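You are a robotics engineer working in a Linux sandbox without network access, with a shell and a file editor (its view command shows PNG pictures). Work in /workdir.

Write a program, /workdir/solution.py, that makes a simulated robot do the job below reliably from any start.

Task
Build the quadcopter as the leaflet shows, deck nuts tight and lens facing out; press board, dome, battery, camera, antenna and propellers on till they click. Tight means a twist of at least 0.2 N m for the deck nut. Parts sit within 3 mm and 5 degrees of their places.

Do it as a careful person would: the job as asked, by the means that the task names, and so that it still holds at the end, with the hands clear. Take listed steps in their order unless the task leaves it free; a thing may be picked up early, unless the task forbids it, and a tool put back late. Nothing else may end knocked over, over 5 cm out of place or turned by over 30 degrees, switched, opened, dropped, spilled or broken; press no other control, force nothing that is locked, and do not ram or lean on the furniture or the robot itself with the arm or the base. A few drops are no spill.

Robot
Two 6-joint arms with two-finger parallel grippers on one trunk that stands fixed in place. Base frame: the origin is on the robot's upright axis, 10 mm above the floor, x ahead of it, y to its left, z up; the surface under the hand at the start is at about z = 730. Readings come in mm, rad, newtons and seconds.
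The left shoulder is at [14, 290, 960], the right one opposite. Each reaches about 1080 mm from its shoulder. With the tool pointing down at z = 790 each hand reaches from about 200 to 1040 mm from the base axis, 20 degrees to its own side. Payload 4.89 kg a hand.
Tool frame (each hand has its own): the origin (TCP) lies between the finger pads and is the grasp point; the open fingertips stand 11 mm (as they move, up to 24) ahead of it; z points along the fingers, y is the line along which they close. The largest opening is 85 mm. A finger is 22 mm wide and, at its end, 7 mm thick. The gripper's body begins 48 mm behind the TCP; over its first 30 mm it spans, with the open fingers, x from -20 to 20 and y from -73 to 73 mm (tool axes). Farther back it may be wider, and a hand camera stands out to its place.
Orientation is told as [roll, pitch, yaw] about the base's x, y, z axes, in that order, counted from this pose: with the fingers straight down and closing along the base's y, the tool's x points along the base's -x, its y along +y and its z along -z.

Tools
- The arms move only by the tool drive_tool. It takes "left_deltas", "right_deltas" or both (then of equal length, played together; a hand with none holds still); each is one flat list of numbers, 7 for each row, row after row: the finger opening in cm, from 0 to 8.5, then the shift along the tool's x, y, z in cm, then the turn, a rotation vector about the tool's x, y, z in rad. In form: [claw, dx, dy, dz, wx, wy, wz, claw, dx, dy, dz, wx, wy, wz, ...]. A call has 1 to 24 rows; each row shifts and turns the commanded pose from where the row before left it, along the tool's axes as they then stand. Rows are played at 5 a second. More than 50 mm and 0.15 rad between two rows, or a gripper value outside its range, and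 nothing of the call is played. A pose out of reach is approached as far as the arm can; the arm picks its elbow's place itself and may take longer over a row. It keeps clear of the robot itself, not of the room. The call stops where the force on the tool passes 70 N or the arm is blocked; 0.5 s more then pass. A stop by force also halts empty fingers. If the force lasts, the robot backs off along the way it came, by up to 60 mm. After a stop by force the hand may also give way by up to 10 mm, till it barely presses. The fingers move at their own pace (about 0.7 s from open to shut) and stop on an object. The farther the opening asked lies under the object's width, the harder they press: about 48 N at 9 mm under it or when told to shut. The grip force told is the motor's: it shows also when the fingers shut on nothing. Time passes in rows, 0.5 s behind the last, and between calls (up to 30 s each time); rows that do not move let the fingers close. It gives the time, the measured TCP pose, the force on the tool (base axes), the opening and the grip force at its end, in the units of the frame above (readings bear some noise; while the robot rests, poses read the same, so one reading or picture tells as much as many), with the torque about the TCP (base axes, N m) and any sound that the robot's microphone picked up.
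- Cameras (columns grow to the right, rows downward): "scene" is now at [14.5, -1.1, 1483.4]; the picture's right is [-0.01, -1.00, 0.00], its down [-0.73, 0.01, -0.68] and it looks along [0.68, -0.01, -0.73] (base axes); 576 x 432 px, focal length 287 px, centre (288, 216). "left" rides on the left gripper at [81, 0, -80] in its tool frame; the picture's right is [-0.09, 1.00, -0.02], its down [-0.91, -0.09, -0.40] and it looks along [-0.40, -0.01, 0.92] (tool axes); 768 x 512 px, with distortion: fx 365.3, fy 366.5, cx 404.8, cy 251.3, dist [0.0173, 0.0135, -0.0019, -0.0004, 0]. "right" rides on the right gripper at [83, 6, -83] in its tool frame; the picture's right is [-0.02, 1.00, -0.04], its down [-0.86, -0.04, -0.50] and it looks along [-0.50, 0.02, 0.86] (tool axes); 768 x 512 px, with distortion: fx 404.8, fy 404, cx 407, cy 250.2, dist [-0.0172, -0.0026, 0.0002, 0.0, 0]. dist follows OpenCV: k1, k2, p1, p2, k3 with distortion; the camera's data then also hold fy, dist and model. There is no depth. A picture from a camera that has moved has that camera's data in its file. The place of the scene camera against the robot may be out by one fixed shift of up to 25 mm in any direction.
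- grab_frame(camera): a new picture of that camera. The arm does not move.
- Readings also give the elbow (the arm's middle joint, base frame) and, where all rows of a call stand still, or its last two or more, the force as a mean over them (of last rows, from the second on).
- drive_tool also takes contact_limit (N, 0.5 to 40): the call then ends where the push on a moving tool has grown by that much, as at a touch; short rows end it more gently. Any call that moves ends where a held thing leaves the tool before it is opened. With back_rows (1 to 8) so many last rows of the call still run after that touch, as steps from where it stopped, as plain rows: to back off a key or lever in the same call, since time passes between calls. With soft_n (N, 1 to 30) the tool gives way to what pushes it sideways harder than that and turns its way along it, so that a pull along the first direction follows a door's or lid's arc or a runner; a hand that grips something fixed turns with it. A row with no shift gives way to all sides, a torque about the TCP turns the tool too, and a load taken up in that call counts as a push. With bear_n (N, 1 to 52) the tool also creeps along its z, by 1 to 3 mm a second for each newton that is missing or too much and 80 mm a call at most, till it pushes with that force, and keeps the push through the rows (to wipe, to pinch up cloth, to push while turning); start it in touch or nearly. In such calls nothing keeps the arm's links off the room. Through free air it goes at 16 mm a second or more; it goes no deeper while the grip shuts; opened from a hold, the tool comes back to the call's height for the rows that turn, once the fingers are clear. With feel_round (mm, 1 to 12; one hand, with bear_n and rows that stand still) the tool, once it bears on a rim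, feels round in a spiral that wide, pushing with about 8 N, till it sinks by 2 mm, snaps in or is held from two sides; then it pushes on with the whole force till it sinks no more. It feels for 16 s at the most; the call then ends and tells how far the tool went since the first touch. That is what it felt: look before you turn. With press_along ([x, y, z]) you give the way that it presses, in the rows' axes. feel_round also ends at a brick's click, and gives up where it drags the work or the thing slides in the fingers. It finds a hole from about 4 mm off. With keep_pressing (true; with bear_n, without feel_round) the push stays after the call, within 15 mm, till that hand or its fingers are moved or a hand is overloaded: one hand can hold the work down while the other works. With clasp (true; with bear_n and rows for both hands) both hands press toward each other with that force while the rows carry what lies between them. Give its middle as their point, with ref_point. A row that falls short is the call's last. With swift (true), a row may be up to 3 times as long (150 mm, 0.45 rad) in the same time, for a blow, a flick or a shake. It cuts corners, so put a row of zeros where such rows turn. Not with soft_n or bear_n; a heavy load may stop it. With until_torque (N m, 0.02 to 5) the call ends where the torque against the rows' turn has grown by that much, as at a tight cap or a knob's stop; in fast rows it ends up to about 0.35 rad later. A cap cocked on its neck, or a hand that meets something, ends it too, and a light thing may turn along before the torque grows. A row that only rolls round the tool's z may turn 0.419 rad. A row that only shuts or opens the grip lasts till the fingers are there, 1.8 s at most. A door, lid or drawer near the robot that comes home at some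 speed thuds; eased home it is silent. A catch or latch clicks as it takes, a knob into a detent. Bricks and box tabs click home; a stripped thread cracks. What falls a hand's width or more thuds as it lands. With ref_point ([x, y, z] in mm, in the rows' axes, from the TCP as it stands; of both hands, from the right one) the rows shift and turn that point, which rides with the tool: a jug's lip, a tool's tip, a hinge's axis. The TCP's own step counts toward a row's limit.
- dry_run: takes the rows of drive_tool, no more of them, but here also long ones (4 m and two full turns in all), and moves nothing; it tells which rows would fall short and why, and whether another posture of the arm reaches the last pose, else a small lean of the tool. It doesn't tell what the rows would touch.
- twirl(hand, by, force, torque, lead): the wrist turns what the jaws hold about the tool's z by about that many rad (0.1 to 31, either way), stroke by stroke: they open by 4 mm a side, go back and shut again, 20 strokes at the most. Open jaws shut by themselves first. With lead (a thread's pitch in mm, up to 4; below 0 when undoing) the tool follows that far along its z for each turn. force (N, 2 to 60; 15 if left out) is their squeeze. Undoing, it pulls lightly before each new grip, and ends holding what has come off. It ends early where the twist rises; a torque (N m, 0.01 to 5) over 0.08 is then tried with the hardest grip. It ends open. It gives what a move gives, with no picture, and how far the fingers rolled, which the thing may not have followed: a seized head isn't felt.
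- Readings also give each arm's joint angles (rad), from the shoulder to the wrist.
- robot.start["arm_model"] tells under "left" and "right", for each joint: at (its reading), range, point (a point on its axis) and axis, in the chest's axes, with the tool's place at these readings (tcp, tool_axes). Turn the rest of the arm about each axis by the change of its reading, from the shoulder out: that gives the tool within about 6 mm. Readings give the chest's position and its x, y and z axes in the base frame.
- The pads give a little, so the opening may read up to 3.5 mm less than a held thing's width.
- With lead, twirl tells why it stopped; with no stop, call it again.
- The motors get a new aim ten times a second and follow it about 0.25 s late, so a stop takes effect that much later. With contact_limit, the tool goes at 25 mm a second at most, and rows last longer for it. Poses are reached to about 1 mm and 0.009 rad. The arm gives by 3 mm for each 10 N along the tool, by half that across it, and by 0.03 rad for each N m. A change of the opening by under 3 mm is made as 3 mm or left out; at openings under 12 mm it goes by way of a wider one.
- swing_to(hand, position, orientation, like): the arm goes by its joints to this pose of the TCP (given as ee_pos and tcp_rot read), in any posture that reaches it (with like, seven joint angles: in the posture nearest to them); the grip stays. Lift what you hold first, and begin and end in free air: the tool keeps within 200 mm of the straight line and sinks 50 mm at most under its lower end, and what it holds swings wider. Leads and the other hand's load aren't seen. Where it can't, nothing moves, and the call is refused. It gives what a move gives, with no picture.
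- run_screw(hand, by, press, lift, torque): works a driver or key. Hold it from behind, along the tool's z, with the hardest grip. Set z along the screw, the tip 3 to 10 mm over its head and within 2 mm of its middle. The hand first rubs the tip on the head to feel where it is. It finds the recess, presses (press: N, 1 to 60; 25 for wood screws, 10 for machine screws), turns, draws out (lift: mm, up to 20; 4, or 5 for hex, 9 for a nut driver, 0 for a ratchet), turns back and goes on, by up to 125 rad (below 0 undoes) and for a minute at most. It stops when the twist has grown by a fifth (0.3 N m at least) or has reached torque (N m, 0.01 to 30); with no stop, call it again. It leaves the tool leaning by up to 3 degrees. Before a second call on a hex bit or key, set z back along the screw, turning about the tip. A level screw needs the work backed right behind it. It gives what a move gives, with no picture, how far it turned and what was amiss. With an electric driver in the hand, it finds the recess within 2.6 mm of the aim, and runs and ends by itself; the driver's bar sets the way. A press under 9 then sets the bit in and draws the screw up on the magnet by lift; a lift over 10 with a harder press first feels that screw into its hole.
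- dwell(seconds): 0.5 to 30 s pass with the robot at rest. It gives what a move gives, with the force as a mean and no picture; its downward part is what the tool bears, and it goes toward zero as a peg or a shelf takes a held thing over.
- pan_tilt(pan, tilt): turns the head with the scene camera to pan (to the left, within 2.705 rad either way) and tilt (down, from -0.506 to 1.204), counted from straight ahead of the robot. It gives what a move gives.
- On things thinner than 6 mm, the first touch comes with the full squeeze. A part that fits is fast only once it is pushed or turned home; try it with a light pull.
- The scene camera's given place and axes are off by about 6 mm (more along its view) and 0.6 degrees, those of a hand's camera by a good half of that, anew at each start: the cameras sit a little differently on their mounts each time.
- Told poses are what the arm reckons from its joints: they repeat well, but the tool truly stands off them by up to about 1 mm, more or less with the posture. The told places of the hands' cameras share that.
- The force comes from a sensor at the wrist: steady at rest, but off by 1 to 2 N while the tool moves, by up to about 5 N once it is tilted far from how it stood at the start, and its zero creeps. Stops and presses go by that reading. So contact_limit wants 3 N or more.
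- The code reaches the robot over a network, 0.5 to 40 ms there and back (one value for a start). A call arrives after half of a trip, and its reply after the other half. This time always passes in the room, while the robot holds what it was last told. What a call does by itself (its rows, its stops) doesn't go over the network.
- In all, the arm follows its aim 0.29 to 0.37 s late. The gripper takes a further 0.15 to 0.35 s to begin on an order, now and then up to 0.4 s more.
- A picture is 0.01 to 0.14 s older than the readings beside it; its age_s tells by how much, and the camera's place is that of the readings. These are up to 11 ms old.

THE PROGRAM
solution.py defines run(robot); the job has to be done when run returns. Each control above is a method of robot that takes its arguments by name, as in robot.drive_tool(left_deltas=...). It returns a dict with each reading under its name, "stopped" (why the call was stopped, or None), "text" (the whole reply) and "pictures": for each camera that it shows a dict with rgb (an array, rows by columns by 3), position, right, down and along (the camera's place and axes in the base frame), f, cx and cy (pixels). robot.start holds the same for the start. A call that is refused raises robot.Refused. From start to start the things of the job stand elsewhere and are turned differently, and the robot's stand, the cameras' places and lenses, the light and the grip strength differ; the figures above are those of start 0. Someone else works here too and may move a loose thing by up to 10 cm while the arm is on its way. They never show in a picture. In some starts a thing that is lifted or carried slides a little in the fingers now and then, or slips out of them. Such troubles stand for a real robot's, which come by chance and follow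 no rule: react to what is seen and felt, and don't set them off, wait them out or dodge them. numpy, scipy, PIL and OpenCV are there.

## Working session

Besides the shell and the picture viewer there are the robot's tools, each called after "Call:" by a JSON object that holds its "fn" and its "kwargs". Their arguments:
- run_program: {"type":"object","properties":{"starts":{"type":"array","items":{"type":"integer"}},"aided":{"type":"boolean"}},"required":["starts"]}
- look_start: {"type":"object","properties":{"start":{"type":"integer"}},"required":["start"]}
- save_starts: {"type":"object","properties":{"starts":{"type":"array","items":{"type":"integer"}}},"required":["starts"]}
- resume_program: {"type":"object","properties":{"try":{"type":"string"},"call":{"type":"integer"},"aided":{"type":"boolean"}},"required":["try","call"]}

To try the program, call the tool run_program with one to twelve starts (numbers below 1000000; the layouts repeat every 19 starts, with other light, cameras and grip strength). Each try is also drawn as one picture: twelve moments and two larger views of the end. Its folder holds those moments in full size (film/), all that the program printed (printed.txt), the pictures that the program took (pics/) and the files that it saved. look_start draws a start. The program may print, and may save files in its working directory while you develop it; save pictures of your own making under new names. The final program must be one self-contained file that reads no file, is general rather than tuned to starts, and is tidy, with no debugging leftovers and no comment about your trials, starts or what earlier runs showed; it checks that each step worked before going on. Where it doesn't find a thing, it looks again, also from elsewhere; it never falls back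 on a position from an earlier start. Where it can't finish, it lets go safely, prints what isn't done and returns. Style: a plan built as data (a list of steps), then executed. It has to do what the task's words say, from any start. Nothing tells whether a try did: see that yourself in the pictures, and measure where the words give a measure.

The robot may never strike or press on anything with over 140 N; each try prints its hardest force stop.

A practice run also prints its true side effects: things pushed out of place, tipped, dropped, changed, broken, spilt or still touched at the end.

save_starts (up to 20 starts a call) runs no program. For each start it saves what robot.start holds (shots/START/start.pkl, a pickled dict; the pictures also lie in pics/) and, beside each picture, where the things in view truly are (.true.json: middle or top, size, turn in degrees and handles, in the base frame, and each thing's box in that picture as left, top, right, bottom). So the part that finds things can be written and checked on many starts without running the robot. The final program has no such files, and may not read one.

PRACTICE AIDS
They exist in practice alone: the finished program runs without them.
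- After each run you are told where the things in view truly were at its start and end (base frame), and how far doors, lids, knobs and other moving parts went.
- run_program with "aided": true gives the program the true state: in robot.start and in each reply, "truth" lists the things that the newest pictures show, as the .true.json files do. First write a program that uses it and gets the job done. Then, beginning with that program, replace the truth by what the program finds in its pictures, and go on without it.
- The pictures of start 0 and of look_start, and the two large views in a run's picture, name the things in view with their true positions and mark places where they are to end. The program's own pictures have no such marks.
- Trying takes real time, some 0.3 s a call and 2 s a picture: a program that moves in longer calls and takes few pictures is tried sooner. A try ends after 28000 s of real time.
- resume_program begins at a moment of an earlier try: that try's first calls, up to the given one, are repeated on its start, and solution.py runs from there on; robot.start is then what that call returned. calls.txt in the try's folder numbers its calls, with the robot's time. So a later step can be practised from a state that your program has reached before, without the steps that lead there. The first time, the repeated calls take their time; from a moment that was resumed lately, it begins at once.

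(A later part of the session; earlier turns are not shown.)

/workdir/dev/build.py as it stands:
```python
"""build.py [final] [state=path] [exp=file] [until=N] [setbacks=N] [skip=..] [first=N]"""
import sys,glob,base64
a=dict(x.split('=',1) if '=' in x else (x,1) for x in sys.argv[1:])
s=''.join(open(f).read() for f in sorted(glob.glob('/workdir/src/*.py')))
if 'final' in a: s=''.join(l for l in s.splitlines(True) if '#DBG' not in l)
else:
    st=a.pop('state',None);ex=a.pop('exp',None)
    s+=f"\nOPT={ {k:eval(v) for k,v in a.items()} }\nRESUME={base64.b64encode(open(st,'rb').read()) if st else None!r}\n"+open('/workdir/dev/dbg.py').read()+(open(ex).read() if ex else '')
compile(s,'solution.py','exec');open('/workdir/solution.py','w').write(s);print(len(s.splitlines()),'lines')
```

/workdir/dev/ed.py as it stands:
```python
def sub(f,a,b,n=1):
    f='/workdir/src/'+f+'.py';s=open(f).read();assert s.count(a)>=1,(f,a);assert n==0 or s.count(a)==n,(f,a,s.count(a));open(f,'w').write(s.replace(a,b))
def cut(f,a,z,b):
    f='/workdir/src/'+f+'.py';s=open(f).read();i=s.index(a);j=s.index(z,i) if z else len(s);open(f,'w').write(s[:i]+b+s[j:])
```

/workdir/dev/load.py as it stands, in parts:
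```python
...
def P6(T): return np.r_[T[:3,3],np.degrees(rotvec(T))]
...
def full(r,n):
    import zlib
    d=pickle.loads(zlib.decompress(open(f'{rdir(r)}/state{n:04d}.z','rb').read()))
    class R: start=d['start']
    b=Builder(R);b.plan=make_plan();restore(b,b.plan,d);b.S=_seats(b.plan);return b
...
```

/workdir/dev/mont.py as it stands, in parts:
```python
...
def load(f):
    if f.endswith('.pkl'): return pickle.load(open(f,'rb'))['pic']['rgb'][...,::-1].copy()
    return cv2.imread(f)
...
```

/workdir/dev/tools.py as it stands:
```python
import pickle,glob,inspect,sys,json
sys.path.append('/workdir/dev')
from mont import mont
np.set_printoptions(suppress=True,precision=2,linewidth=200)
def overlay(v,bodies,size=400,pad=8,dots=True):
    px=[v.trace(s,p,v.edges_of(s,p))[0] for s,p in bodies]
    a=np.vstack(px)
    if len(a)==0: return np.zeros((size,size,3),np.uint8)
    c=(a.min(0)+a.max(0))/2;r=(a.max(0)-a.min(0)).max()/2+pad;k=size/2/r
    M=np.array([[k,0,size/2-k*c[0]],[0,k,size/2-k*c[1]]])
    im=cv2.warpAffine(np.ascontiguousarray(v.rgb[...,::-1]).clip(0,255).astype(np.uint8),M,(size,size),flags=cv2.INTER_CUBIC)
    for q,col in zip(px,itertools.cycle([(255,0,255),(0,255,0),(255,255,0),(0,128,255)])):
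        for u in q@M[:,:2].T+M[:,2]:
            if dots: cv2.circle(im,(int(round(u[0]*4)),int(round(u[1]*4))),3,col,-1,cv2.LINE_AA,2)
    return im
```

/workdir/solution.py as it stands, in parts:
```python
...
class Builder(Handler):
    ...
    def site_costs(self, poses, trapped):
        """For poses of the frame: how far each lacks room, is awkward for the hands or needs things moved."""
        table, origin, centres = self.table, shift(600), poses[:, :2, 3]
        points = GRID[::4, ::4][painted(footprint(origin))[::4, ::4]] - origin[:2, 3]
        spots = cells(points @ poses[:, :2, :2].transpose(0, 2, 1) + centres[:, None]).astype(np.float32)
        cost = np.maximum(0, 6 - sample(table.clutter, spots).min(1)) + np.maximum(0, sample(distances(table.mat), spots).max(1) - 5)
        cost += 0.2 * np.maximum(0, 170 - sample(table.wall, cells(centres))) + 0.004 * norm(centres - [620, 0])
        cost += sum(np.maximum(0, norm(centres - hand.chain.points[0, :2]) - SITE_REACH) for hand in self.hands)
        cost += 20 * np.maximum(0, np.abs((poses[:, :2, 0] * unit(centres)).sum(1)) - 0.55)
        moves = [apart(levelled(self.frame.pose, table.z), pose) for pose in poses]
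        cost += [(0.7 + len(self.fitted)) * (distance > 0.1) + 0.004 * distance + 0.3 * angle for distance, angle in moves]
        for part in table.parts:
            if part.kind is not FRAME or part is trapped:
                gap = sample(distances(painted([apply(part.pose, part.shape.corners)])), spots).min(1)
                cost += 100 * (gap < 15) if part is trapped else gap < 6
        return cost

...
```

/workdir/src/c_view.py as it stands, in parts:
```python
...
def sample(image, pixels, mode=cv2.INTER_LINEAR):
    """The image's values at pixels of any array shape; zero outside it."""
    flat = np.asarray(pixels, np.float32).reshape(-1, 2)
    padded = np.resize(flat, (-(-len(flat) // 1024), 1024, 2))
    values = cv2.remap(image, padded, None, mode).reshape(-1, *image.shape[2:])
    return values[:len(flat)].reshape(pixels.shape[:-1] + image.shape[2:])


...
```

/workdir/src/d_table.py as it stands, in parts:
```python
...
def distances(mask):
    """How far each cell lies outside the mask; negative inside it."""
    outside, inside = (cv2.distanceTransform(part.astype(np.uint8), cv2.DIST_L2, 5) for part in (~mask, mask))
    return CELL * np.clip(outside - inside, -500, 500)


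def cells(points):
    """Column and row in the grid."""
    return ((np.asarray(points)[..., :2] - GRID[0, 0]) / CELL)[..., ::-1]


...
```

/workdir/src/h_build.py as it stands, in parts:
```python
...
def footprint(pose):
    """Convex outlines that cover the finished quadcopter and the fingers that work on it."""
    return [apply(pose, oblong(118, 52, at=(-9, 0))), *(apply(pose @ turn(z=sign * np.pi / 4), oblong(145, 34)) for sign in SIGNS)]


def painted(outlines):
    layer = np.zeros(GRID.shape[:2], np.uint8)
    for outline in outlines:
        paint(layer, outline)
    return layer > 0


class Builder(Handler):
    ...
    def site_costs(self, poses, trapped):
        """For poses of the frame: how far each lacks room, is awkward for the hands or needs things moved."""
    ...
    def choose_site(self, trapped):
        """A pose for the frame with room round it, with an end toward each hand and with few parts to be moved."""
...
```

```bash
cd /workdir && dev/ev 049_start111 204 500 'pick|put|SETBACK|HUNT|CRASH|site|=====' | cut -c1-200; n=$(grep -m1 "SETBACK" runs/049_start111/log.txt | sed 's/\[\([0-9]*\)\].*/\1/'); dev/lg 049_start111 $((n-12)) $((n+12)) 170
```

```text
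[204] site 39 100 [590 150 732 0 0 -1.7 ] frame [600 -72 732 0 0 58 ]
[204] pick deck plate right 0.01 [600 -72 752 0 0 57] grip [ 0 0 21 0 0 0 ]
[214] put [ 726 -186 732 0 0 0 ] 0.0 0.31
[219] pick yellow arm right 0.25 [593 -44 745 0 0 103] grip [11 0 24 0 0 0 ]
[229] put [435 -24 734 0 -8.9 0 ] 8.9 9.18
[234] pick red arm right 0.3 [ 572 -78 745 0 0 -166] grip [ 11 0 24 0 0 180 ]
[244] put [ 506 -319 734 6.99 -6.99 89 ] 8.9 8.32
[249] pick yellow arm right 0.35 [607 -99 745 0 0 -76] grip [ 11 0 24 0 0 180 ]
[261] put [ 720 -325 734 6.99 -6.99 89 ] 8.9 8.97
[266] pick red arm right 0.24 [628 -65 745 0 0 13] grip [11 0 24 0 0 0 ]
[276] put [ 458 -139 734 6.99 -6.99 89 ] 8.9 9.26
[281] pick frame right 9.94 [600 -72 732 0 0 58 ] grip [-7.44 0 20 0 0 0 ]
[292] put [590 150 732 0 0 -1.7 ] 0.0 0.32
[293] SETBACK exp something is in the way of the frame
[293] ===== 2 recover cpu 16
[342] ===== 2 lay a yellow arm on the frame cpu 24
[342] pick yellow propeller left 0.34 [ 524 -189 732 0 0 143] grip [ 0 0 24 0 0 180 ]
[353] put [ 412 -346 732 0 0 45 ] 0.0 0.24
[358] pick deck plate left 0.32 [ 726 -186 732 0 0 0.28] grip [ 0 0 21 0 0 0 ]
[368] put [790 170 732 0 0 45 ] 0.0 0.19
[374] pick yellow arm left 1.05 [434 -24 734 -0.03 -8.9 -0.39] grip [11 0 24 0 0 0 ]
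[394] ===== 3 lay a red arm on the frame cpu 29
[394] pick red arm left 0.7 [ 458 -138 734 6.99 -6.99 89] grip [11 0 24 0 0 0 ]
[414] ===== 4 lay a yellow arm on the frame cpu 31
[414] pick yellow arm right 0.913 [ 720 -325 734 7. -6.98 89] grip [11 0 24 0 0 0 ]
[436] ===== 5 lay a red arm on the frame cpu 33
[436] pick red arm right 0.45 [ 506 -319 734 7.01 -6.98 90] grip [11 0 24 0 0 0 ]
[457] ===== 6 lay a deck plate on the frame cpu 35
[457] pick deck plate left 0.65 [789 169 732 0 0 44] grip [ 0 0 21 0 0 0 ]
[478] ===== 7 run a deck nut down cpu 38
[281] follow red arm 1.11 [ 0.78 0.12 -1.51 0.09 0.31 0.05] True
[281] pick frame right 9.94 [600.5 -72.13 732.26 0. -0. 58.3 ] grip [-7.44 0. 20.16 0. 0. 0. ]
[282] . r 468.5 [596.7 -78. 824.9] F [0.5 0. 0.8] Tz 0.0 w 73.9 0.1
[283] follow frame 1.03 [ 1.27 0.02 -0. 0. 0. 0.37] True
[284] . r 471.2 [597.5 -76.2 786.7] F [1. 0. 0.8] Tz 0.0 w 73.9 0.1
[285] . r 472.2 [597.2 -78. 785.5] F [ 0.8 -0.1 0.1] Tz 0.0 w 73.9 0.0
[286] follow frame 1.03 [-0.04 0.14 0. 0. -0. -0.01] True
[287] . r 474.8 [597.4 -77.7 752. ] F [1.1 0.7 0.5] Tz 0.0 w 73.9 0.1
[288] . r 476.6 [597.4 -77.7 752.4] F [1.2 0.3 0.3] Tz -0.01 w 64.8 38.8
[289] follow frame 0.76 [ 0.06 -0.32 -0. -0. 0. 0.05] True
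[289] in hand [ 0.09 0.01 0.01 -0.07 0.31 -0.06]
[290] . r 477.8 [597.4 -77.8 772.2] F [ 0.6 0.5 -1.1] Tz -0.02 w 64.8 39.0
[291] . r 480.8 [582.5 150.3 827.9] F [ 0.5 0.1 -0.4] Tz 0.0 w 64.8 38.9
[292] regard 0.75 [ 0.03 0.02 -0. -0. 0. 0. ]
[292] put [590. 150. 732.26 0. 0. -1.7 ] 0.0 0.32
[293] . r 484.5 [583. 149.7 764.3] F [ 0.4 -0.2 1.8] Tz -0.01 w 64.8 39.1 the force on the tool changed by as much as was asked; the commanded pose now lies on the
[293] SETBACK exp something is in the way of the frame
[293] ===== 2 recover cpu 16.37
[294] . r 485.6 [582.9 149.7 764.3] F [0.5 0.4 1.7] Tz -0.01 w 64.8 38.6
[295] . r 487.4 [582.7 149.9 828. ] F [ 0.9 0.3 -0.6] Tz -0.01 w 64.8 38.2
[296] . l 488.4 [ 330. 560.2 1018.7] F [0.2 0.1 0.2] Tz -0.01 w 23.6 0.0
[297] . l 489.2 [ 330. 560.2 1018.7] F [0.1 0.1 0.4] Tz 0.0 w 23.6 0.0
[298] . r 491.5 [582.5 149.6 916.7] F [ 0.8 0.4 -0.8] Tz -0.01 w 64.8 38.8
[299] . r 493.6 [618.5 -80.6 916.5] F [1. 0.7 1. ] Tz -0.02 w 64.8 38.9
[300] . r 498.3 [618.6 -80.2 858.6] F [0.8 0.4 0.4] Tz 0.0 w 64.8 38.8
[301] . r 502.9 [618.7 -80.3 800.3] F [ 0.8 -0.4 0.4] Tz -0.01 w 64.8 38.6
[302] . r 507.3 [619.1 -80. 752.5] F [0.8 0.3 0.3] Tz 0.0 w 64.8 39.0 the force on the tool changed by as much as was asked; the commanded pose now lies on the
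[303] . r 509.1 [619.1 -80. 752.5] F [0.6 0.5 0.2] Tz 0.0 w 74.5 0.0
[304] . r 510.5 [618.7 -80.3 792.3] F [ 0.3 -0.1 0.3] Tz -0.01 w 74.5 0.0
[305] follow frame 1.13 [-0.24 -0.06 -0.1 0.19 -0.14 -0.15] True
[305] EXAMINE [583. 149.7 764.3]
```

View /workdir/runs/049_start111/film.png

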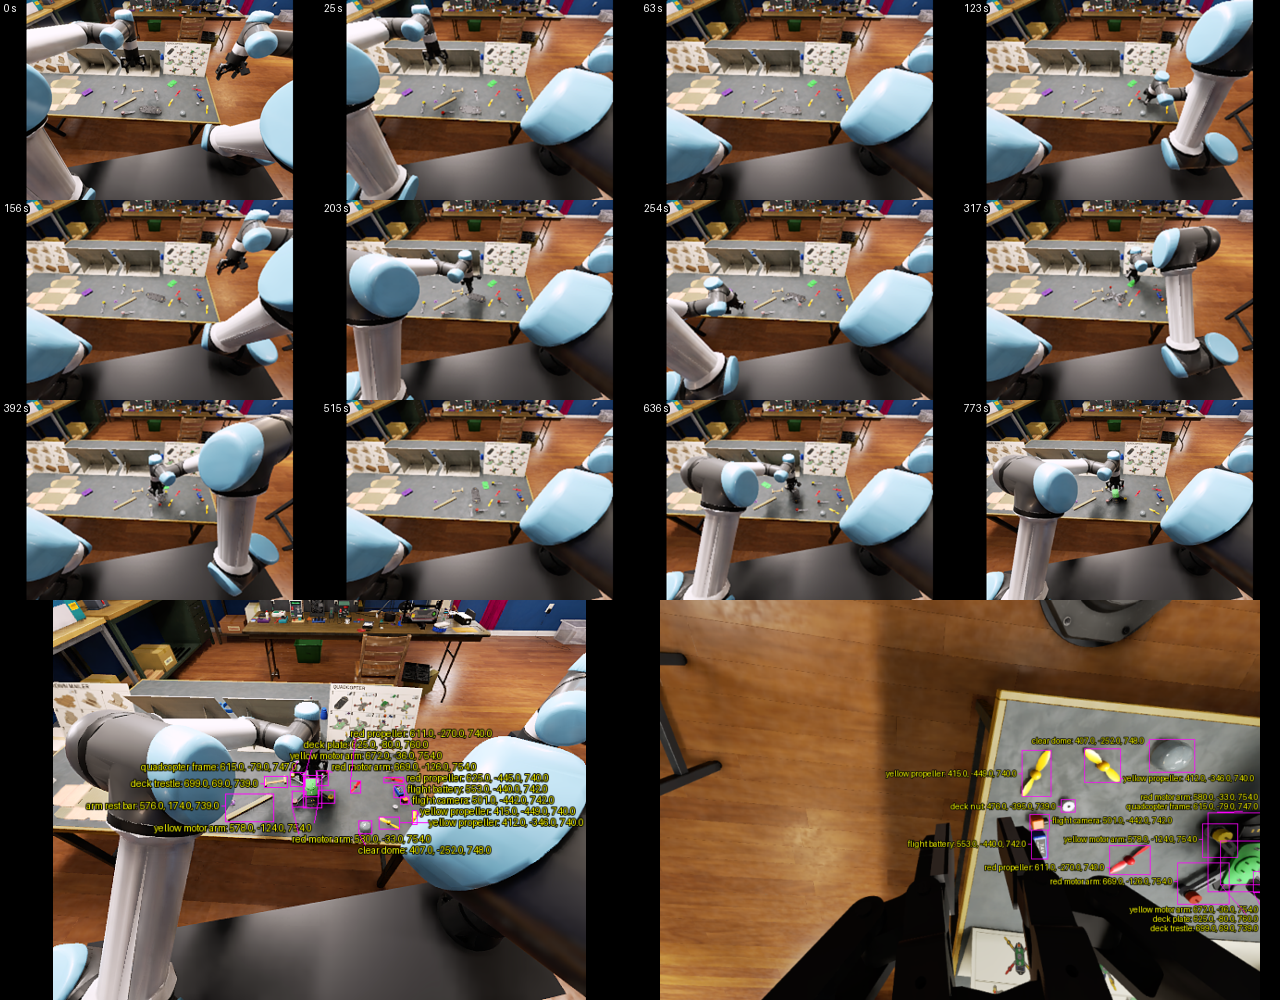

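```bash
cd /workdir && grep -h "\] site " runs/0[34]*/log.txt | awk '{print $3}' | sort -n | tr '\n' ' '; cat > /tmp/e3.py <<'EOF'
exec(open('/workdir/dev/ed.py').read())
sub('h_build','''        cost = np.maximum(0, 6 - sample(table.clutter, spots).min(1)) + np.maximum(0, sample(distances(table.mat), spots).max(1) - 5)
''','''        cost = np.interp(sample(table.clutter, spots).min(1), (-20, 0, 6), (1000, 6, 0))
        cost += np.interp(sample(distances(table.mat), spots).max(1), (5, 25, 100), (0, 20, 1000))
''')
sub('h_build','''cost += 100 * (gap < 15) if part is trapped else gap < 6''','''cost += np.interp(gap, (-40, 0, 15), (100, 60, 0)) if part is trapped else gap < 6''')
EOF
python /tmp/e3.py; python dev/build.py final; awk 'length>130' solution.py | wc -l; awk 'length>120' solution.py | wc -l; python -m pyflakes solution.py 2>&1 | head; cat src/c_view.py src/d_table.py
```

```text
1.24 1.29 1.6 1.69 2.26 2.45 2.45 2.53 2.56 2.6 2.64 2.8 3.26 3.26 3.39 3.39 4.79 5.01 5.6 6.01 12.14 12.74 12.8 12.8 12.8 13.72 31.83 39.79 2300 lines
39
99
python3.13: No module named pyflakes


# ----------------------------------------------------------------------------
# Pictures, and fitting shapes to their edges
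# ----------------------------------------------------------------------------


def sample(image, pixels, mode=cv2.INTER_LINEAR):
    """The image's values at pixels of any array shape; zero outside it."""
    flat = np.asarray(pixels, np.float32).reshape(-1, 2)
    padded = np.resize(flat, (-(-len(flat) // 1024), 1024, 2))
    values = cv2.remap(image, padded, None, mode).reshape(-1, *image.shape[2:])
    return values[:len(flat)].reshape(pixels.shape[:-1] + image.shape[2:])


class View:
    """One picture with its camera's pose, and the bodies (shape, pose, swell) that block the sight."""

    def __init__(self, picture, correction=np.eye(4)):
        self.rgb = np.ascontiguousarray(picture["rgb"], np.float32)
        u, _, v = np.linalg.svd(np.column_stack([picture["right"], picture["down"], picture["along"]]))
        self.told = shift(*picture["position"])
        self.told[:3, :3] = u @ v
        self.pose = self.told @ correction
        self.focal = np.array([picture["f"], picture.get("fy", picture["f"])])
        self.centre = np.array([picture["cx"], picture["cy"]])
        self.lens = np.asarray(picture.get("dist", np.zeros(5)), float)
        self.blockers = []
        self.fields = {}

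    @property
    def eye(self):
        return self.pose[:3, 3]

    def project(self, points, camera=None):
        local = apply(inverse(self.pose if camera is None else camera), points)
        depth = np.maximum(local[..., 2], 1.0)
        x, y = np.clip(local[..., 0] / depth, -1.6, 1.6), np.clip(local[..., 1] / depth, -1.2, 1.2)
        k1, k2, p1, p2, k3 = self.lens
        r2 = x * x + y * y
        radial = 1 + r2 * (k1 + r2 * (k2 + r2 * k3))
        bent = (x * radial + 2 * p1 * x * y + p2 * (r2 + 2 * x * x), y * radial + p1 * (r2 + 2 * y * y) + 2 * p2 * x * y)
        return np.stack(bent, -1) * self.focal + self.centre

    def rays(self, pixels):
        straight = cv2.undistortPoints(((pixels - self.centre) / self.focal)[:, None], np.eye(3), self.lens)[:, 0]
        return np.c_[straight, np.ones(len(straight))] @ self.pose[:3, :3].T

    def sees(self, points, others=(), border=4):
        """Which points are inside the picture and not behind a blocker or one of the other bodies."""
        pixels = self.project(points)
        seen = ((pixels > border) & (pixels < np.array(self.rgb.shape[1::-1]) - 1 - border)).all(-1)
        for shape, pose, swell in [*self.blockers, *others]:
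            if seen.any():
                back = inverse(pose)
                seen[seen] = ~shape.hides(apply(back, points[seen]), apply(back, self.eye), swell)
        return seen

    def open_sight(self):
        """For every fourth pixel, 1 where no blocker is in the way."""
        rows, columns = self.rgb.shape[:2]
        pixels = np.stack(np.meshgrid(np.arange(0, columns, 4), np.arange(0, rows, 4)), -1)
        far = self.eye + 1000 * self.rays(pixels.reshape(-1, 2))
        return self.sees(far).reshape(pixels.shape[:2]).astype(np.float32)

    def edges_of(self, shape, pose, others=()):
        index = shape.seen_edges(apply(inverse(pose), self.eye))
        return index[self.sees(apply(pose, shape.points[index]), others)]

    def trace(self, shape, pose, index):
        """Pixels of a shape's edge points, and the edges' normals in the picture."""
        pixels = self.project(apply(pose, shape.points[index]))
        along = unit(self.project(apply(pose, shape.points[index] + 0.1 * shape.tangents[index])) - pixels)
        return pixels, np.c_[-along[:, 1], along[:, 0]]

    def edge_field(self, blur):
        """Cosine and sine of twice the edge normal's angle, scaled by the edge's (saturating) strength."""
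        if blur not in self.fields:
            if blur:
                self.fields[blur] = cv2.GaussianBlur(self.edge_field(0), (0, 0), blur)
            else:
                smooth = cv2.GaussianBlur(self.rgb, (0, 0), 0.6)
                gx, gy = (cv2.Scharr(smooth, -1, dx, 1 - dx, scale=1 / 32) for dx in (1, 0))
                xx, xy, yy = (gx * gx).mean(2), (gx * gy).mean(2), (gy * gy).mean(2)
                strength = xx + yy
                level = 0.5 * (strength + cv2.dilate(strength, np.ones((3, 3)))) + 25
                self.fields[0] = np.dstack([xx - yy, 2 * xy]) / level[..., None]
        return self.fields[blur]

    def agreement(self, pixels, normals, blur=0):
        """From -1 to 1: how well the picture's edges run along the given ones."""
        values = sample(self.edge_field(blur), pixels)
        return values[..., 0] * (normals[:, 0] ** 2 - normals[:, 1] ** 2) + values[..., 1] * 2 * normals.prod(1)

    def nearest_edges(self, pixels, normals, reach):
        """For each pixel, the offset along its normal to the likeliest edge, and a confidence from 0 to 1."""
        steps = np.arange(-reach - 1.5, reach + 1.75, 0.5)
        along = np.c_[normals[:, 1], -normals[:, 0]]
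        grid = pixels[:, None] + normals[:, None] * steps[:, None]
        profile = sum(sample(self.rgb, grid + side * along[:, None], cv2.INTER_CUBIC) for side in (-1, 0, 1)) / 3
        slope = np.sqrt(((profile[:, 3:] - profile[:, :-3]) ** 2).mean(2)) / 1.5
        places = steps[1:-4] + 0.75
        before, peak, after = slope[:, :-2], slope[:, 1:-1], slope[:, 2:]
        merit = np.where((peak >= before) & (peak > after), np.sqrt(peak) * np.exp(-(places / reach) ** 2), 0)
        best = np.arange(len(pixels)), merit.argmax(1)
        bend = np.minimum(before[best] + after[best] - 2 * peak[best], -1e-6)
        offset = places[best[1]] + 0.25 * np.clip((before[best] - after[best]) / bend, -1, 1)
        return offset, (merit[best] > 0) * peak[best] ** 2 / (peak[best] ** 2 + 64)


@dataclass
class Match:
    """Edge points of a shape, and the lines in one picture on which they should lie."""
    view: View
    index: np.ndarray
    points: np.ndarray
    targets: np.ndarray
    normals: np.ndarray
    weights: np.ndarray

    @classmethod
    def find(cls, view, shape, pose, reach, others=()):
        index = view.edges_of(shape, pose, others)
        if len(index) < 6:
            return None
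        pixels, normals = view.trace(shape, pose, index)
        offset, confidence = view.nearest_edges(pixels, normals, reach)
        targets = pixels + offset[:, None] * normals
        return cls(view, index, shape.points[index], targets, normals, confidence * shape.weights[index])

    def misses(self, points, camera=None):
        return ((self.view.project(points, camera) - self.targets) * self.normals).sum(1)


def gauss_newton(misses, weights, guess, spread, slack):
    """Minimise the misses (pixels), toning down those over the slack, with a prior of the given spread about zero."""
    for _ in range(3):
        miss = misses(guess)
        rates = np.column_stack([(misses(guess + 1e-4 * step) - miss) / 1e-4 for step in np.eye(len(guess))])
        trust = weights ** 2 / (1 + (miss / slack) ** 2)
        guess = guess - np.linalg.solve((rates.T * trust) @ rates + np.diag(spread ** -2.0), (rates.T * trust) @ miss + guess / spread ** 2)
    return guess


def about(pivot, six):
    """The motion that shifts along and turns about the pivot's axes."""
    return pivot @ nudge(six) @ inverse(pivot)


def pivot_of(shape, pose, axes=None):
    pivot = np.eye(4) if axes is None else axes.copy()
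    pivot[:3, 3] = apply(pose, shape.middle)
    return pivot


def align(views, shape, pose, span, step, swing=0.0, others=(), axes=None):
    """Search a grid of shifts along the axes' x and y, and turns about their z, for the best edge agreement."""
    pivot = pivot_of(shape, pose, axes)
    offsets = np.arange(-np.ceil(span / step), np.ceil(span / step) + 1) * step
    grid = np.stack(np.meshgrid(offsets, offsets), -1).reshape(-1, 2).astype(np.float32)
    turns = int(np.ceil(swing * shape.radius / step / 1.5))
    seen = [(view, view.edges_of(shape, pose, others)) for view in views]
    seen = [(view, index[::1 + len(index) // 300]) for view, index in seen if len(index) > 5]
    best = -np.inf, pose
    for angle in np.linspace(-swing, swing, 2 * turns + 1) if seen else ():
        turned = about(pivot, [0, 0, 0, 0, 0, angle]) @ pose
        total = 0
        for view, index in seen:
            pixels, normals = view.trace(shape, turned, index)
            points = apply(turned, shape.points[index])
            rates = np.stack([view.project(points + pivot[:3, k]) - pixels for k in (0, 1)]).astype(np.float32)
            moved = pixels.astype(np.float32) + np.tensordot(grid, rates, 1)
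            blur = int(np.clip(round(0.45 * step * float(norm(rates).mean())), 0, 3))
            total = total + view.agreement(moved, normals, blur).sum(1)
        if total.max() > best[0]:
            best = total.max(), about(pivot, [*grid[total.argmax()], 0, 0, 0, angle]) @ pose
    return best[1]


def refine(views, bodies, spread, reaches=(3, 2, 1.5), others=(), axes=None, prior=None):
    """Move rigidly joined bodies (shape, pose) onto the pictures' edges and give the first one's pose.
    The spread is the uncertainty of the prior pose, along and about the axes."""
    shape, pose = bodies[0]
    prior = pose if prior is None else prior
    pivot = pivot_of(shape, prior, axes)
    start = inverse(pivot) @ pose @ inverse(prior) @ pivot
    six = np.r_[start[:3, 3], rotvec(start)]
    bodies = [(body, prior @ inverse(pose) @ place) for body, place in bodies]
    spread = np.asarray(spread, float)
    for reach in reaches:
        moved = [(body, about(pivot, six) @ place, -0.1) for body, place in bodies]
        matches = [(Match.find(view, body, moved[k][1], reach, [*others, *moved[:k], *moved[k + 1:]]), place)
                   for view in views for k, (body, place) in enumerate(bodies)]
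        matches = [(match, apply(place, match.points)) for match, place in matches if match]
        if not matches:
            break

        def misses(trial):
            motion = about(pivot, trial)
            return np.concatenate([match.misses(apply(motion, points)) for match, points in matches])

        six = gauss_newton(misses, np.concatenate([match.weights for match, _ in matches]), six, spread, reach / 3)
    return about(pivot, six) @ prior


def edge_score(views, shape, pose, others=()):
    """Mean agreement of the shape's visible edges with the pictures; zero if too little of it is in sight."""
    values = []
    for view in views:
        index = view.edges_of(shape, pose, others)
        if len(index) > 12:
            values.append(view.agreement(*view.trace(shape, pose, index)))
    return float(np.concatenate(values).mean()) if values else 0.0


# ----------------------------------------------------------------------------
# The table top as a grid of cells
# ----------------------------------------------------------------------------

CELL = 2.0
GRID = np.stack(np.meshgrid(np.arange(260, 1020, CELL), np.arange(-780, 780, CELL), indexing="ij"), -1)


def disc(radius):
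    return cv2.getStructuringElement(cv2.MORPH_ELLIPSE, (2 * round(radius / CELL) + 1,) * 2)


def morph(mask, operation, radius):
    return cv2.morphologyEx(mask.astype(np.uint8), operation, disc(radius)) > 0


def distances(mask):
    """How far each cell lies outside the mask; negative inside it."""
    outside, inside = (cv2.distanceTransform(part.astype(np.uint8), cv2.DIST_L2, 5) for part in (~mask, mask))
    return CELL * np.clip(outside - inside, -500, 500)


def cells(points):
    """Column and row in the grid."""
    return ((np.asarray(points)[..., :2] - GRID[0, 0]) / CELL)[..., ::-1]


def paint(layer, points, value=1):
    """Fill the convex outline of the points."""
    cv2.fillConvexPoly(layer, cv2.convexHull(np.int32(cells(points).round())), value)
    return layer


def patches(mask, least, most=np.inf):
    """The places of the cells of each connected patch whose area lies between the bounds."""
    _, labels, stats, _ = cv2.connectedComponentsWithStats(mask.astype(np.uint8), connectivity=4)
    areas = stats[:, cv2.CC_STAT_AREA] * CELL ** 2
    return [labels == k for k in np.flatnonzero((areas > least) & (areas < most)) if k]


class Sheet:
    """A picture laid flat on the table, its colours balanced against the grey of the mat."""

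    def __init__(self, view, z):
        self.view, self.z = view, z
        points = np.dstack([GRID, np.full(GRID.shape[:2], z)])
        pixels = view.project(points)
        steep = norm(GRID - view.eye[:2]) < 1.6 * (view.eye[2] - z)
        self.seen = steep & (sample(view.open_sight(), pixels / 4) > 0.99)
        rgb = sample(cv2.GaussianBlur(view.rgb, (0, 0), 0.9), pixels) + 4
        greyish = self.seen & (rgb.min(2) > np.maximum(50, 0.75 * rgb.max(2)))
        rgb /= np.median(rgb[greyish], axis=0) if greyish.any() else 128
        self.hue, self.saturation, self.light = cv2.split(cv2.cvtColor(rgb, cv2.COLOR_RGB2HSV))
        level = np.log(rgb.mean(2))
        slope = np.hypot(*(cv2.Sobel(level, -1, dx, 1 - dx, scale=1 / 8) for dx in (1, 0)))
        self.marked = self.seen & ((self.saturation > 0.09) | (slope > 0.06))
        plain = patches(morph(self.seen & ~self.marked, cv2.MORPH_OPEN, 6), 0)
        self.bare = max(plain, key=np.sum, default=np.zeros_like(self.seen))

    def tinted(self, hue, width, saturation):
        return self.seen & (np.abs((self.hue - hue + 180) % 360 - 180) < width) & (self.saturation > saturation) & (self.light > 0.3)

    def behind(self, points):
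        """The places on the table that some points hide."""
        eye = self.view.eye
        return eye + (points - eye) * (eye[2] - self.z) / np.maximum(eye[2] - points[:, 2:], 10)

    def place(self, patch, height):
        """Where the middle of a patch lies if it shows something at that height."""
        eye = self.view.eye
        return eye[:2] + (GRID[patch].mean(0) - eye[:2]) * (1 - height / (eye[2] - self.z))
```

```bash
cd /workdir && grep "\] site " runs/0[2-4]*/log.txt | awk '$3>4' | cut -c1-150; cat > dev/c3.py <<'EOF'
exec(open('/workdir/dev/load.py').read())
import re,glob,os
for f in sorted(glob.glob('/workdir/runs/0[3-4]*/log.txt')):
    run=f.split('/')[-2]
    for l in open(f):
        m=re.match(r'\[(\d+)\] site (\S+) \S+ (\[.*?\])',l)
        if m and float(m[2])>4 and os.path.exists(f'/workdir/runs/{run}/state{int(m[1]):04d}.z'):
            try: b=full(run,int(m[1]))
            except Exception as e: print(run,'load fail',e);continue
            s=b.choose_site(None);tb=b.table
            fp=painted(footprint(s))
            print(run,m[1],'old',m[2],m[3],'new',b.site_costs(s[None],None).round(1),P6(s).round(0),'clutter',tb.clutter[fp].min().round(0),'wall',sample(tb.wall,cells(s[None,:2,3])).round(0),flush=True)
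EOF
time python dev/c3.py
```

```text
runs/026_start43/log.txt:[394] site 7.42 129.05 [ 640. -30. 734.08 -0. -0. -123.18] frame [ 592.71 64.27 734.08 -0. -0. -153.18]
runs/030_start42/log.txt:[1006] site 13.72 100.56 [ 630. -110. 738.08 0. 0. 78.63] frame [651.35 -13.79 738.08 -0. -0. 123.63]
runs/030_start42/log.txt:[1042] site 12.74 100.55 [ 630. -110. 738.08 0. 0. 78.58] frame [651.63 -13.87 738.08 -0. -0. 123.58]
runs/030_start42/log.txt:[1062] site 12.8 100.55 [ 630. -110. 738.08 0. 0. 78.57] frame [651.54 -13.86 738.08 -0. -0. 123.57]
runs/030_start42/log.txt:[1079] site 12.8 100.55 [ 630. -110. 738.08 0. 0. 78.57] frame [651.67 -13.9 738.08 -0. -0. 123.57]
runs/030_start42/log.txt:[1097] site 12.8 100.55 [ 630. -110. 738.08 0. 0. 78.57] frame [651.57 -13.85 738.08 -0. -0. 123.57]
runs/031_start42/log.txt:[1273] site 5.6 5.6 [ 628.68 -109.59 738.08 0. 0. 78.74] frame [ 628.68 -109.59 738.08 -0. 0. 78.74]
runs/045_start105/log.txt:[168] site 12.14 100.48 [ 470. -250. 742.8 0. 0. 54.02] frame [539.7 -90.06 742.8 0. -0. 69.02]
runs/045_start106/log.txt:[47] site 4.79 155.43 [ 620. -100. 730.66 -0. -0. -116.49] frame [ 773.7 -106.42 730.66 -0. -0. -101.49]
runs/045_start95/log.txt:[43] site 5.01 293.69 [650. -10. 730.12 0. 0. -67.41] frame [855.02 -78.74 730.12 0. 0. -7.41]
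runs/045_start96/log.txt:[48] site 6.01 56.31 [ 600. -140. 740.99 0. 0. 111.04] frame [ 644.21 -158.64 740.99 0. 0. 171.04]
runs/048_start105/log.txt:[293] site 31.83 100.51 [600. 140. 742.8 0. 0. 66.66] frame [519.64 -78.45 742.8 0. -0. 66.66]
runs/049_start111/log.txt:[204] site 39.79 100.3 [590. 150. 732.26 0. 0. -1.7 ] frame [600.5 -72.13 732.26 0. -0. 58.3 ]
site 1.563 1.563 [651.35 -13.79 738.08   0.     0.   123.63] frame [651.35 -13.79 738.08  -0.    -0.   123.63]
030_start42 1006 old 13.72 [ 630. -110. 738.08 0. 0. 78.63] new [1.6] [651. -14. 738.   0.   0. 124.] clutter 31.0 wall [318.]
site 1.552 1.552 [651.63 -13.87 738.08   0.     0.   123.58] frame [651.63 -13.87 738.08  -0.    -0.   123.58]
030_start42 1042 old 12.74 [ 630. -110. 738.08 0. 0. 78.58] new [1.6] [652. -14. 738.   0.   0. 124.] clutter 34.0 wall [318.]
site 1.548 1.548 [651.54 -13.86 738.08   0.     0.   123.57] frame [651.54 -13.86 738.08  -0.    -0.   123.57]
030_start42 1062 old 12.8 [ 630. -110. 738.08 0. 0. 78.57] new [1.5] [652. -14. 738.   0.   0. 124.] clutter 32.0 wall [318.]
site 1.55 1.55 [651.67 -13.9  738.08   0.     0.   123.57] frame [651.67 -13.9  738.08  -0.    -0.   123.57]
030_start42 1079 old 12.8 [ 630. -110. 738.08 0. 0. 78.57] new [1.5] [652. -14. 738.   0.   0. 124.] clutter 34.0 wall [318.]
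site 1.548 1.548 [651.57 -13.85 738.08   0.     0.   123.57] frame [651.57 -13.85 738.08  -0.    -0.   123.57]
030_start42 1097 old 12.8 [ 630. -110. 738.08 0. 0. 78.57] new [1.5] [652. -14. 738.   0.   0. 124.] clutter 31.0 wall [318.]
site 1.483 1.483 [539.7  -90.06 742.8    0.     0.    69.02] frame [539.7  -90.06 742.8    0.    -0.    69.02]
045_start105 168 old 12.14 [ 470. -250. 742.8 0. 0. 54.02] new [1.5] [540. -90. 743.   0.   0.  69.] clutter 23.0 wall [292.]
site 4.794 292.683 [ 620.   -100.    730.66   -0.     -0.   -116.49] frame [ 773.7  -106.42  730.66   -0.     -0.   -101.49]
045_start106 47 old 4.79 [ 620. -100. 730.66 -0. -0. -116.49] new [4.8] [ 620. -100.  731.   -0.   -0. -116.] clutter 6.0 wall [252.]
site 5.006 795.705 [650.   -10.   730.12   0.     0.   -67.41] frame [855.02 -78.74 730.12   0.     0.    -7.41]
045_start95 43 old 5.01 [650. -10. 730.12 0. 0. -67.41] new [5.] [650. -10. 730.   0.   0. -67.] clutter 4.0 wall [298.]
site 6.007 56.314 [ 600.   -140.    740.99    0.      0.    111.04] frame [ 644.21 -158.64  740.99    0.      0.    171.04]
045_start96 48 old 6.01 [ 600. -140. 740.99 0. 0. 111.04] new [6.] [ 600. -140.  741.    0.    0.  111.] clutter 6.0 wall [289.]
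real	1m4.333s
user	1m11.480s
sys	0m1.584s
```

```bash
cd /workdir && cp -r src bak_src_8 && cp solution.py /tmp/before.py; for m in black ruff yapf autopep8; do python -c "import $m" 2>/dev/null && echo have $m; done; cat > dev/wrap.py <<'EOF'
"""Wrap lines over 120 columns at the shallowest bracket level, aligned with the opening bracket."""
import glob,io,tokenize,re,ast
W=120
def cands(src):
    out={};stack=[];prev=None
    for t in tokenize.generate_tokens(io.StringIO(src).readline):
        if t.type==tokenize.FSTRING_START: stack.append(('f',0))
        elif t.type==tokenize.FSTRING_END: stack.pop();prev=t;continue
        inf=any(s[0]=='f' for s in (stack[:-1] if t.type==tokenize.FSTRING_START else stack))
        st=[s for s in stack if s[0]!='f']
        if st and not inf and prev is not None and prev.end[0]==t.start[0] and t.string.strip() and t.type!=tokenize.COMMENT:
            pr=None
            if t.string in('for',): pr=0
            elif t.string in('if','else'): pr=0.3
            elif t.string in('and','or'): pr=0.2
            elif prev.string==',' and t.string not in ')]}': pr=0.4
            elif t.string in('+','-','&','|') and prev.end[1]<t.start[1] and prev.string not in (',','in','return','if','else','*','=','<','>'): pr=0.6
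            if pr is not None: out.setdefault(t.start[0],[]).append((len(st)+pr,t.start[1],st[-1][1]))
        if t.type==tokenize.OP and not inf:
            if t.string in '([{': stack.append((t.string,t.end[1]))
            elif t.string in ')]}': stack.pop()
        prev=t
    return out
for f in sorted(glob.glob('/workdir/src/*.py')):
    src=open(f).read();L=src.split('\n');C=cands(src)
    for i,l in enumerate(L,1):
        if len(l)>W and '#DBG' not in l:
            ok=[(d,-c,ind) for d,c,ind in C.get(i,[]) if c<=W and ind+len(l)-c<=W and c>ind+12 and d<2 and ind<64]
            if ok:
                d,c,ind=min(ok);c=-c;L[i-1]=l[:c].rstrip()+'\n'+' '*ind+l[c:]
            else: print(f.split('/')[-1][:-3],i,l.strip())
    open(f,'w').write('\n'.join(L))
EOF
python dev/wrap.py
```

```text
b_parts 116 (*((x, 4, 16, Y) for x in (-6, 14, 34, 52)), (45, 4, 8, Z), (79.5, 19, 24, ROUND), (79.5, 4, 28, Y), (79.5, -7, 12.7, ROUND)),
d_table 63 return self.seen & (np.abs((self.hue - hue + 180) % 360 - 180) < width) & (self.saturation > saturation) & (self.light > 0.3)
e_find 80 return np.concatenate([match.misses(apply(moved, match.points * (1 + trial[12]) / scale), match.view.told @ correction)
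e_find 212 """The part with its pose refined; if it lies about as it would on the bare table, it is taken to lie just so."""
e_find 248 return len(view.edges_of(part.shape, part.pose, others)) < 40 or edge_score([view], part.shape, part.pose, others) > 0.1
e_find 270 sheets = sorted(sheets, key=lambda sheet: norm(sheet.view.eye - around[0]) * (4 - 3 * sheet.view.sees(around).mean()))[:3]
e_find 278 """Add parts of the wanted kinds (one entry for each part) that the pictures show: sure fits first, then fair ones."""
e_hunt 32 return directions, np.array([np.r_[index, 0][np.arange(36) * len(index) // 36] for index in seen]), counts / counts.mean()
e_hunt 68 places = [cells(sheet.behind(view.eye + 200 * view.rays(np.c_[columns - along * np.sin(angles), rows + along * np.cos(angles)])))
e_hunt 73 pixels, normals = np.hstack([view.trace(shape, pose, view.edges_of(shape, pose)) for shape, pose, _ in self.others])
e_hunt 86 edges.append(sample(cv2.GaussianBlur(np.float32(maps.min(0) < 2), (0, 0), 2 * blur), sheet.view.project(self.space)))
e_hunt 112 anchors = np.vstack([np.tile(self.table.patch_of(kind), (count // 2, 1)), random.choice(shape.points, (2, count // 2)).mean(0)])
e_hunt 123 changes = random.normal(0, step, (2400, 6)) * (np.diff(parents, prepend=-1) == 0)[:, None] * random.uniform(0.3, 1.2, (2400, 1))
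e_hunt 126 turns, middles = Rotation.from_rotvec(changes[:, 3:] / shape.radius * 1.5) * turns[parents] * flips, middles[parents] + changes[:, :3]
f_hand 43 self.twin = parking[None, :3, 3] * [1, -1, 1]  # points on the other arm, which is parked as this one's mirror image
f_hand 154 self.aim = self.aim @ nudge(np.r_[miss[:3, 3] * (norm(miss[:3, 3]) > 1.1), rotvec(miss) * (norm(rotvec(miss)) > 0.01)])
f_hand 216 """Shut the fingers; if some force is enough, only step by step till they have it. Gives how far they are off a width."""
f_hand 224 """Tool poses that go up to a height, across with the joints' own turn and a bow toward the robot, and to a pose."""
f_hand 232 for angle in np.linspace(0, np.pi, int(3 + max(apart(first, last)[0] / 3 + bow, np.abs(goal - now).sum() / 0.015))):
g_handle 58 if other is not hand and not other.steadying and pose is not hand.parking and apart(other.pose, other.parking)[0] > 20:
g_handle 120 """Find the frame, and on it the cameras' true places, the kit's size and the table's height; then find the rest."""
g_handle 179 if (not found or found.score < CLEAR) and (upright := self.table.identify(kind, place[:2], hunt.sheets)).score > SURE:
g_handle 214 return [(shift(x * scale, 0, z * scale + fingertip(width * scale)) @ turn(z=np.radians(angle + flip)) @ DOWN, width * scale)
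g_handle 229 tool = shift(z=max(0.0, self.table.z + 1 - apply(tool, np.vstack([shut.corners, opened.corners]))[:, 2].min())) @ tool
g_handle 242 wrist = np.vstack([joint + lathe([(45, -55), (60, 0)], sides=8) for joint in hand.chain.forward(joints)[1][3:5]])
g_handle 243 cost, blockers = 0.02 * joints[-1] ** 2 + 2 * max(0.0, 1 - self.table.room(np.vstack([points, wrist])).min() / 12) ** 2, []
g_handle 277 cost = norm(GRID - place[:2]) + 0.7 * norm(GRID - [580, np.clip(place[1], -300, 300)]) + 15 * lack + 1e4 * (lack > 18)
g_handle 293 cost = 1.5 * (left > 0) + 4 * left + 0.3 * drop + abs(tool[2, 1]) + 2 + tool[2, 2] + (way.part.pose @ way.grip)[2, 2]
g_handle 297 """The best way to put a part on one of some spots, newly turned and as upright as may be, if it beats a found one."""
g_handle 308 """The best way to a free spot, or None. It brings the part upright or, where that is hard, turns it so that it is easier."""
g_handle 360 points = apply(hand.pose, np.vstack([apply(hand.held.pose, hand.held.shape.points[::3]), hand.outline(hand.width)]))
g_handle 372 """Take a picture and update from it how the part sits in the hand; give the view, with that part as a blocker."""
h_build 89 self.table.parts.append(Part(seat.kind, self.table.shapes[seat.kind], self.frame.pose @ self.fitted[seat], False))
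h_build 142 self.loose = list((Counter({kind: kind.count for kind in LOOSE}) - Counter(seat.kind for seat in self.fitted)).elements())
h_build 144 self.frame.shape = Shape(*([apply(pose, self.table.scale * corners) for kind, pose in members for corners in kind.solids[group]]
h_build 167 """Find the quadcopter in a picture and then, more exactly, the seat's host. Gives the pose for the seat's part."""
h_build 209 """Take a part for a seat, after setting it straight or clearing the way if need be. None if one lies on the seat."""
h_build 224 way = cheapest(self.onward(way, place @ spin, 0.004 * norm((place @ spin @ way.grip @ way.hand.mount - self.frame.pose)[:2, 3]))
h_build 250 return norm(miss[:2, 3]) < 1.5 and miss[2, 3] < seat.play and tilt(miss) < 0.1 and not self.askew(seat, part.pose)
h_build 262 """Dip one corner of the held part into its bay, draw it into the bay's own corner and tip the part level there."""
h_build 268 return self.frame.pose @ about(corner, [*reach * signs, height, *lean * share]) @ goal @ inverse(hand.held.pose)
h_build 305 if "snap" in hand.heard or gap() <= seat.play + 1 and norm((pose - goal)[:2, 3]) < 2 and not self.askew(seat, pose):
h_build 333 """Bring a free hand over a fitted part, with its camera away from the other hand. Gives the way that it takes."""
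h_build 338 way.cost += 0.2 * apart(way.hand.pose, tool)[1] - 0.05 * sum(apart(hand.pose, tool @ way.hand.mount)[0] for hand in self.hands if hand.steadying)
h_build 358 way.cost -= 0.05 * way.width + helper.sign * np.cross(unit(place), apply(self.frame.pose @ way.grip, -200 * UP))[2] / 200
h_build 436 """The arms have play on their pegs: where a motor stands aside, shut the fingers on it just where it is to be."""
h_build 455 """Turn a nut on, at last in small steps, till its twist is well over what is asked or as much as the fingers give."""
```

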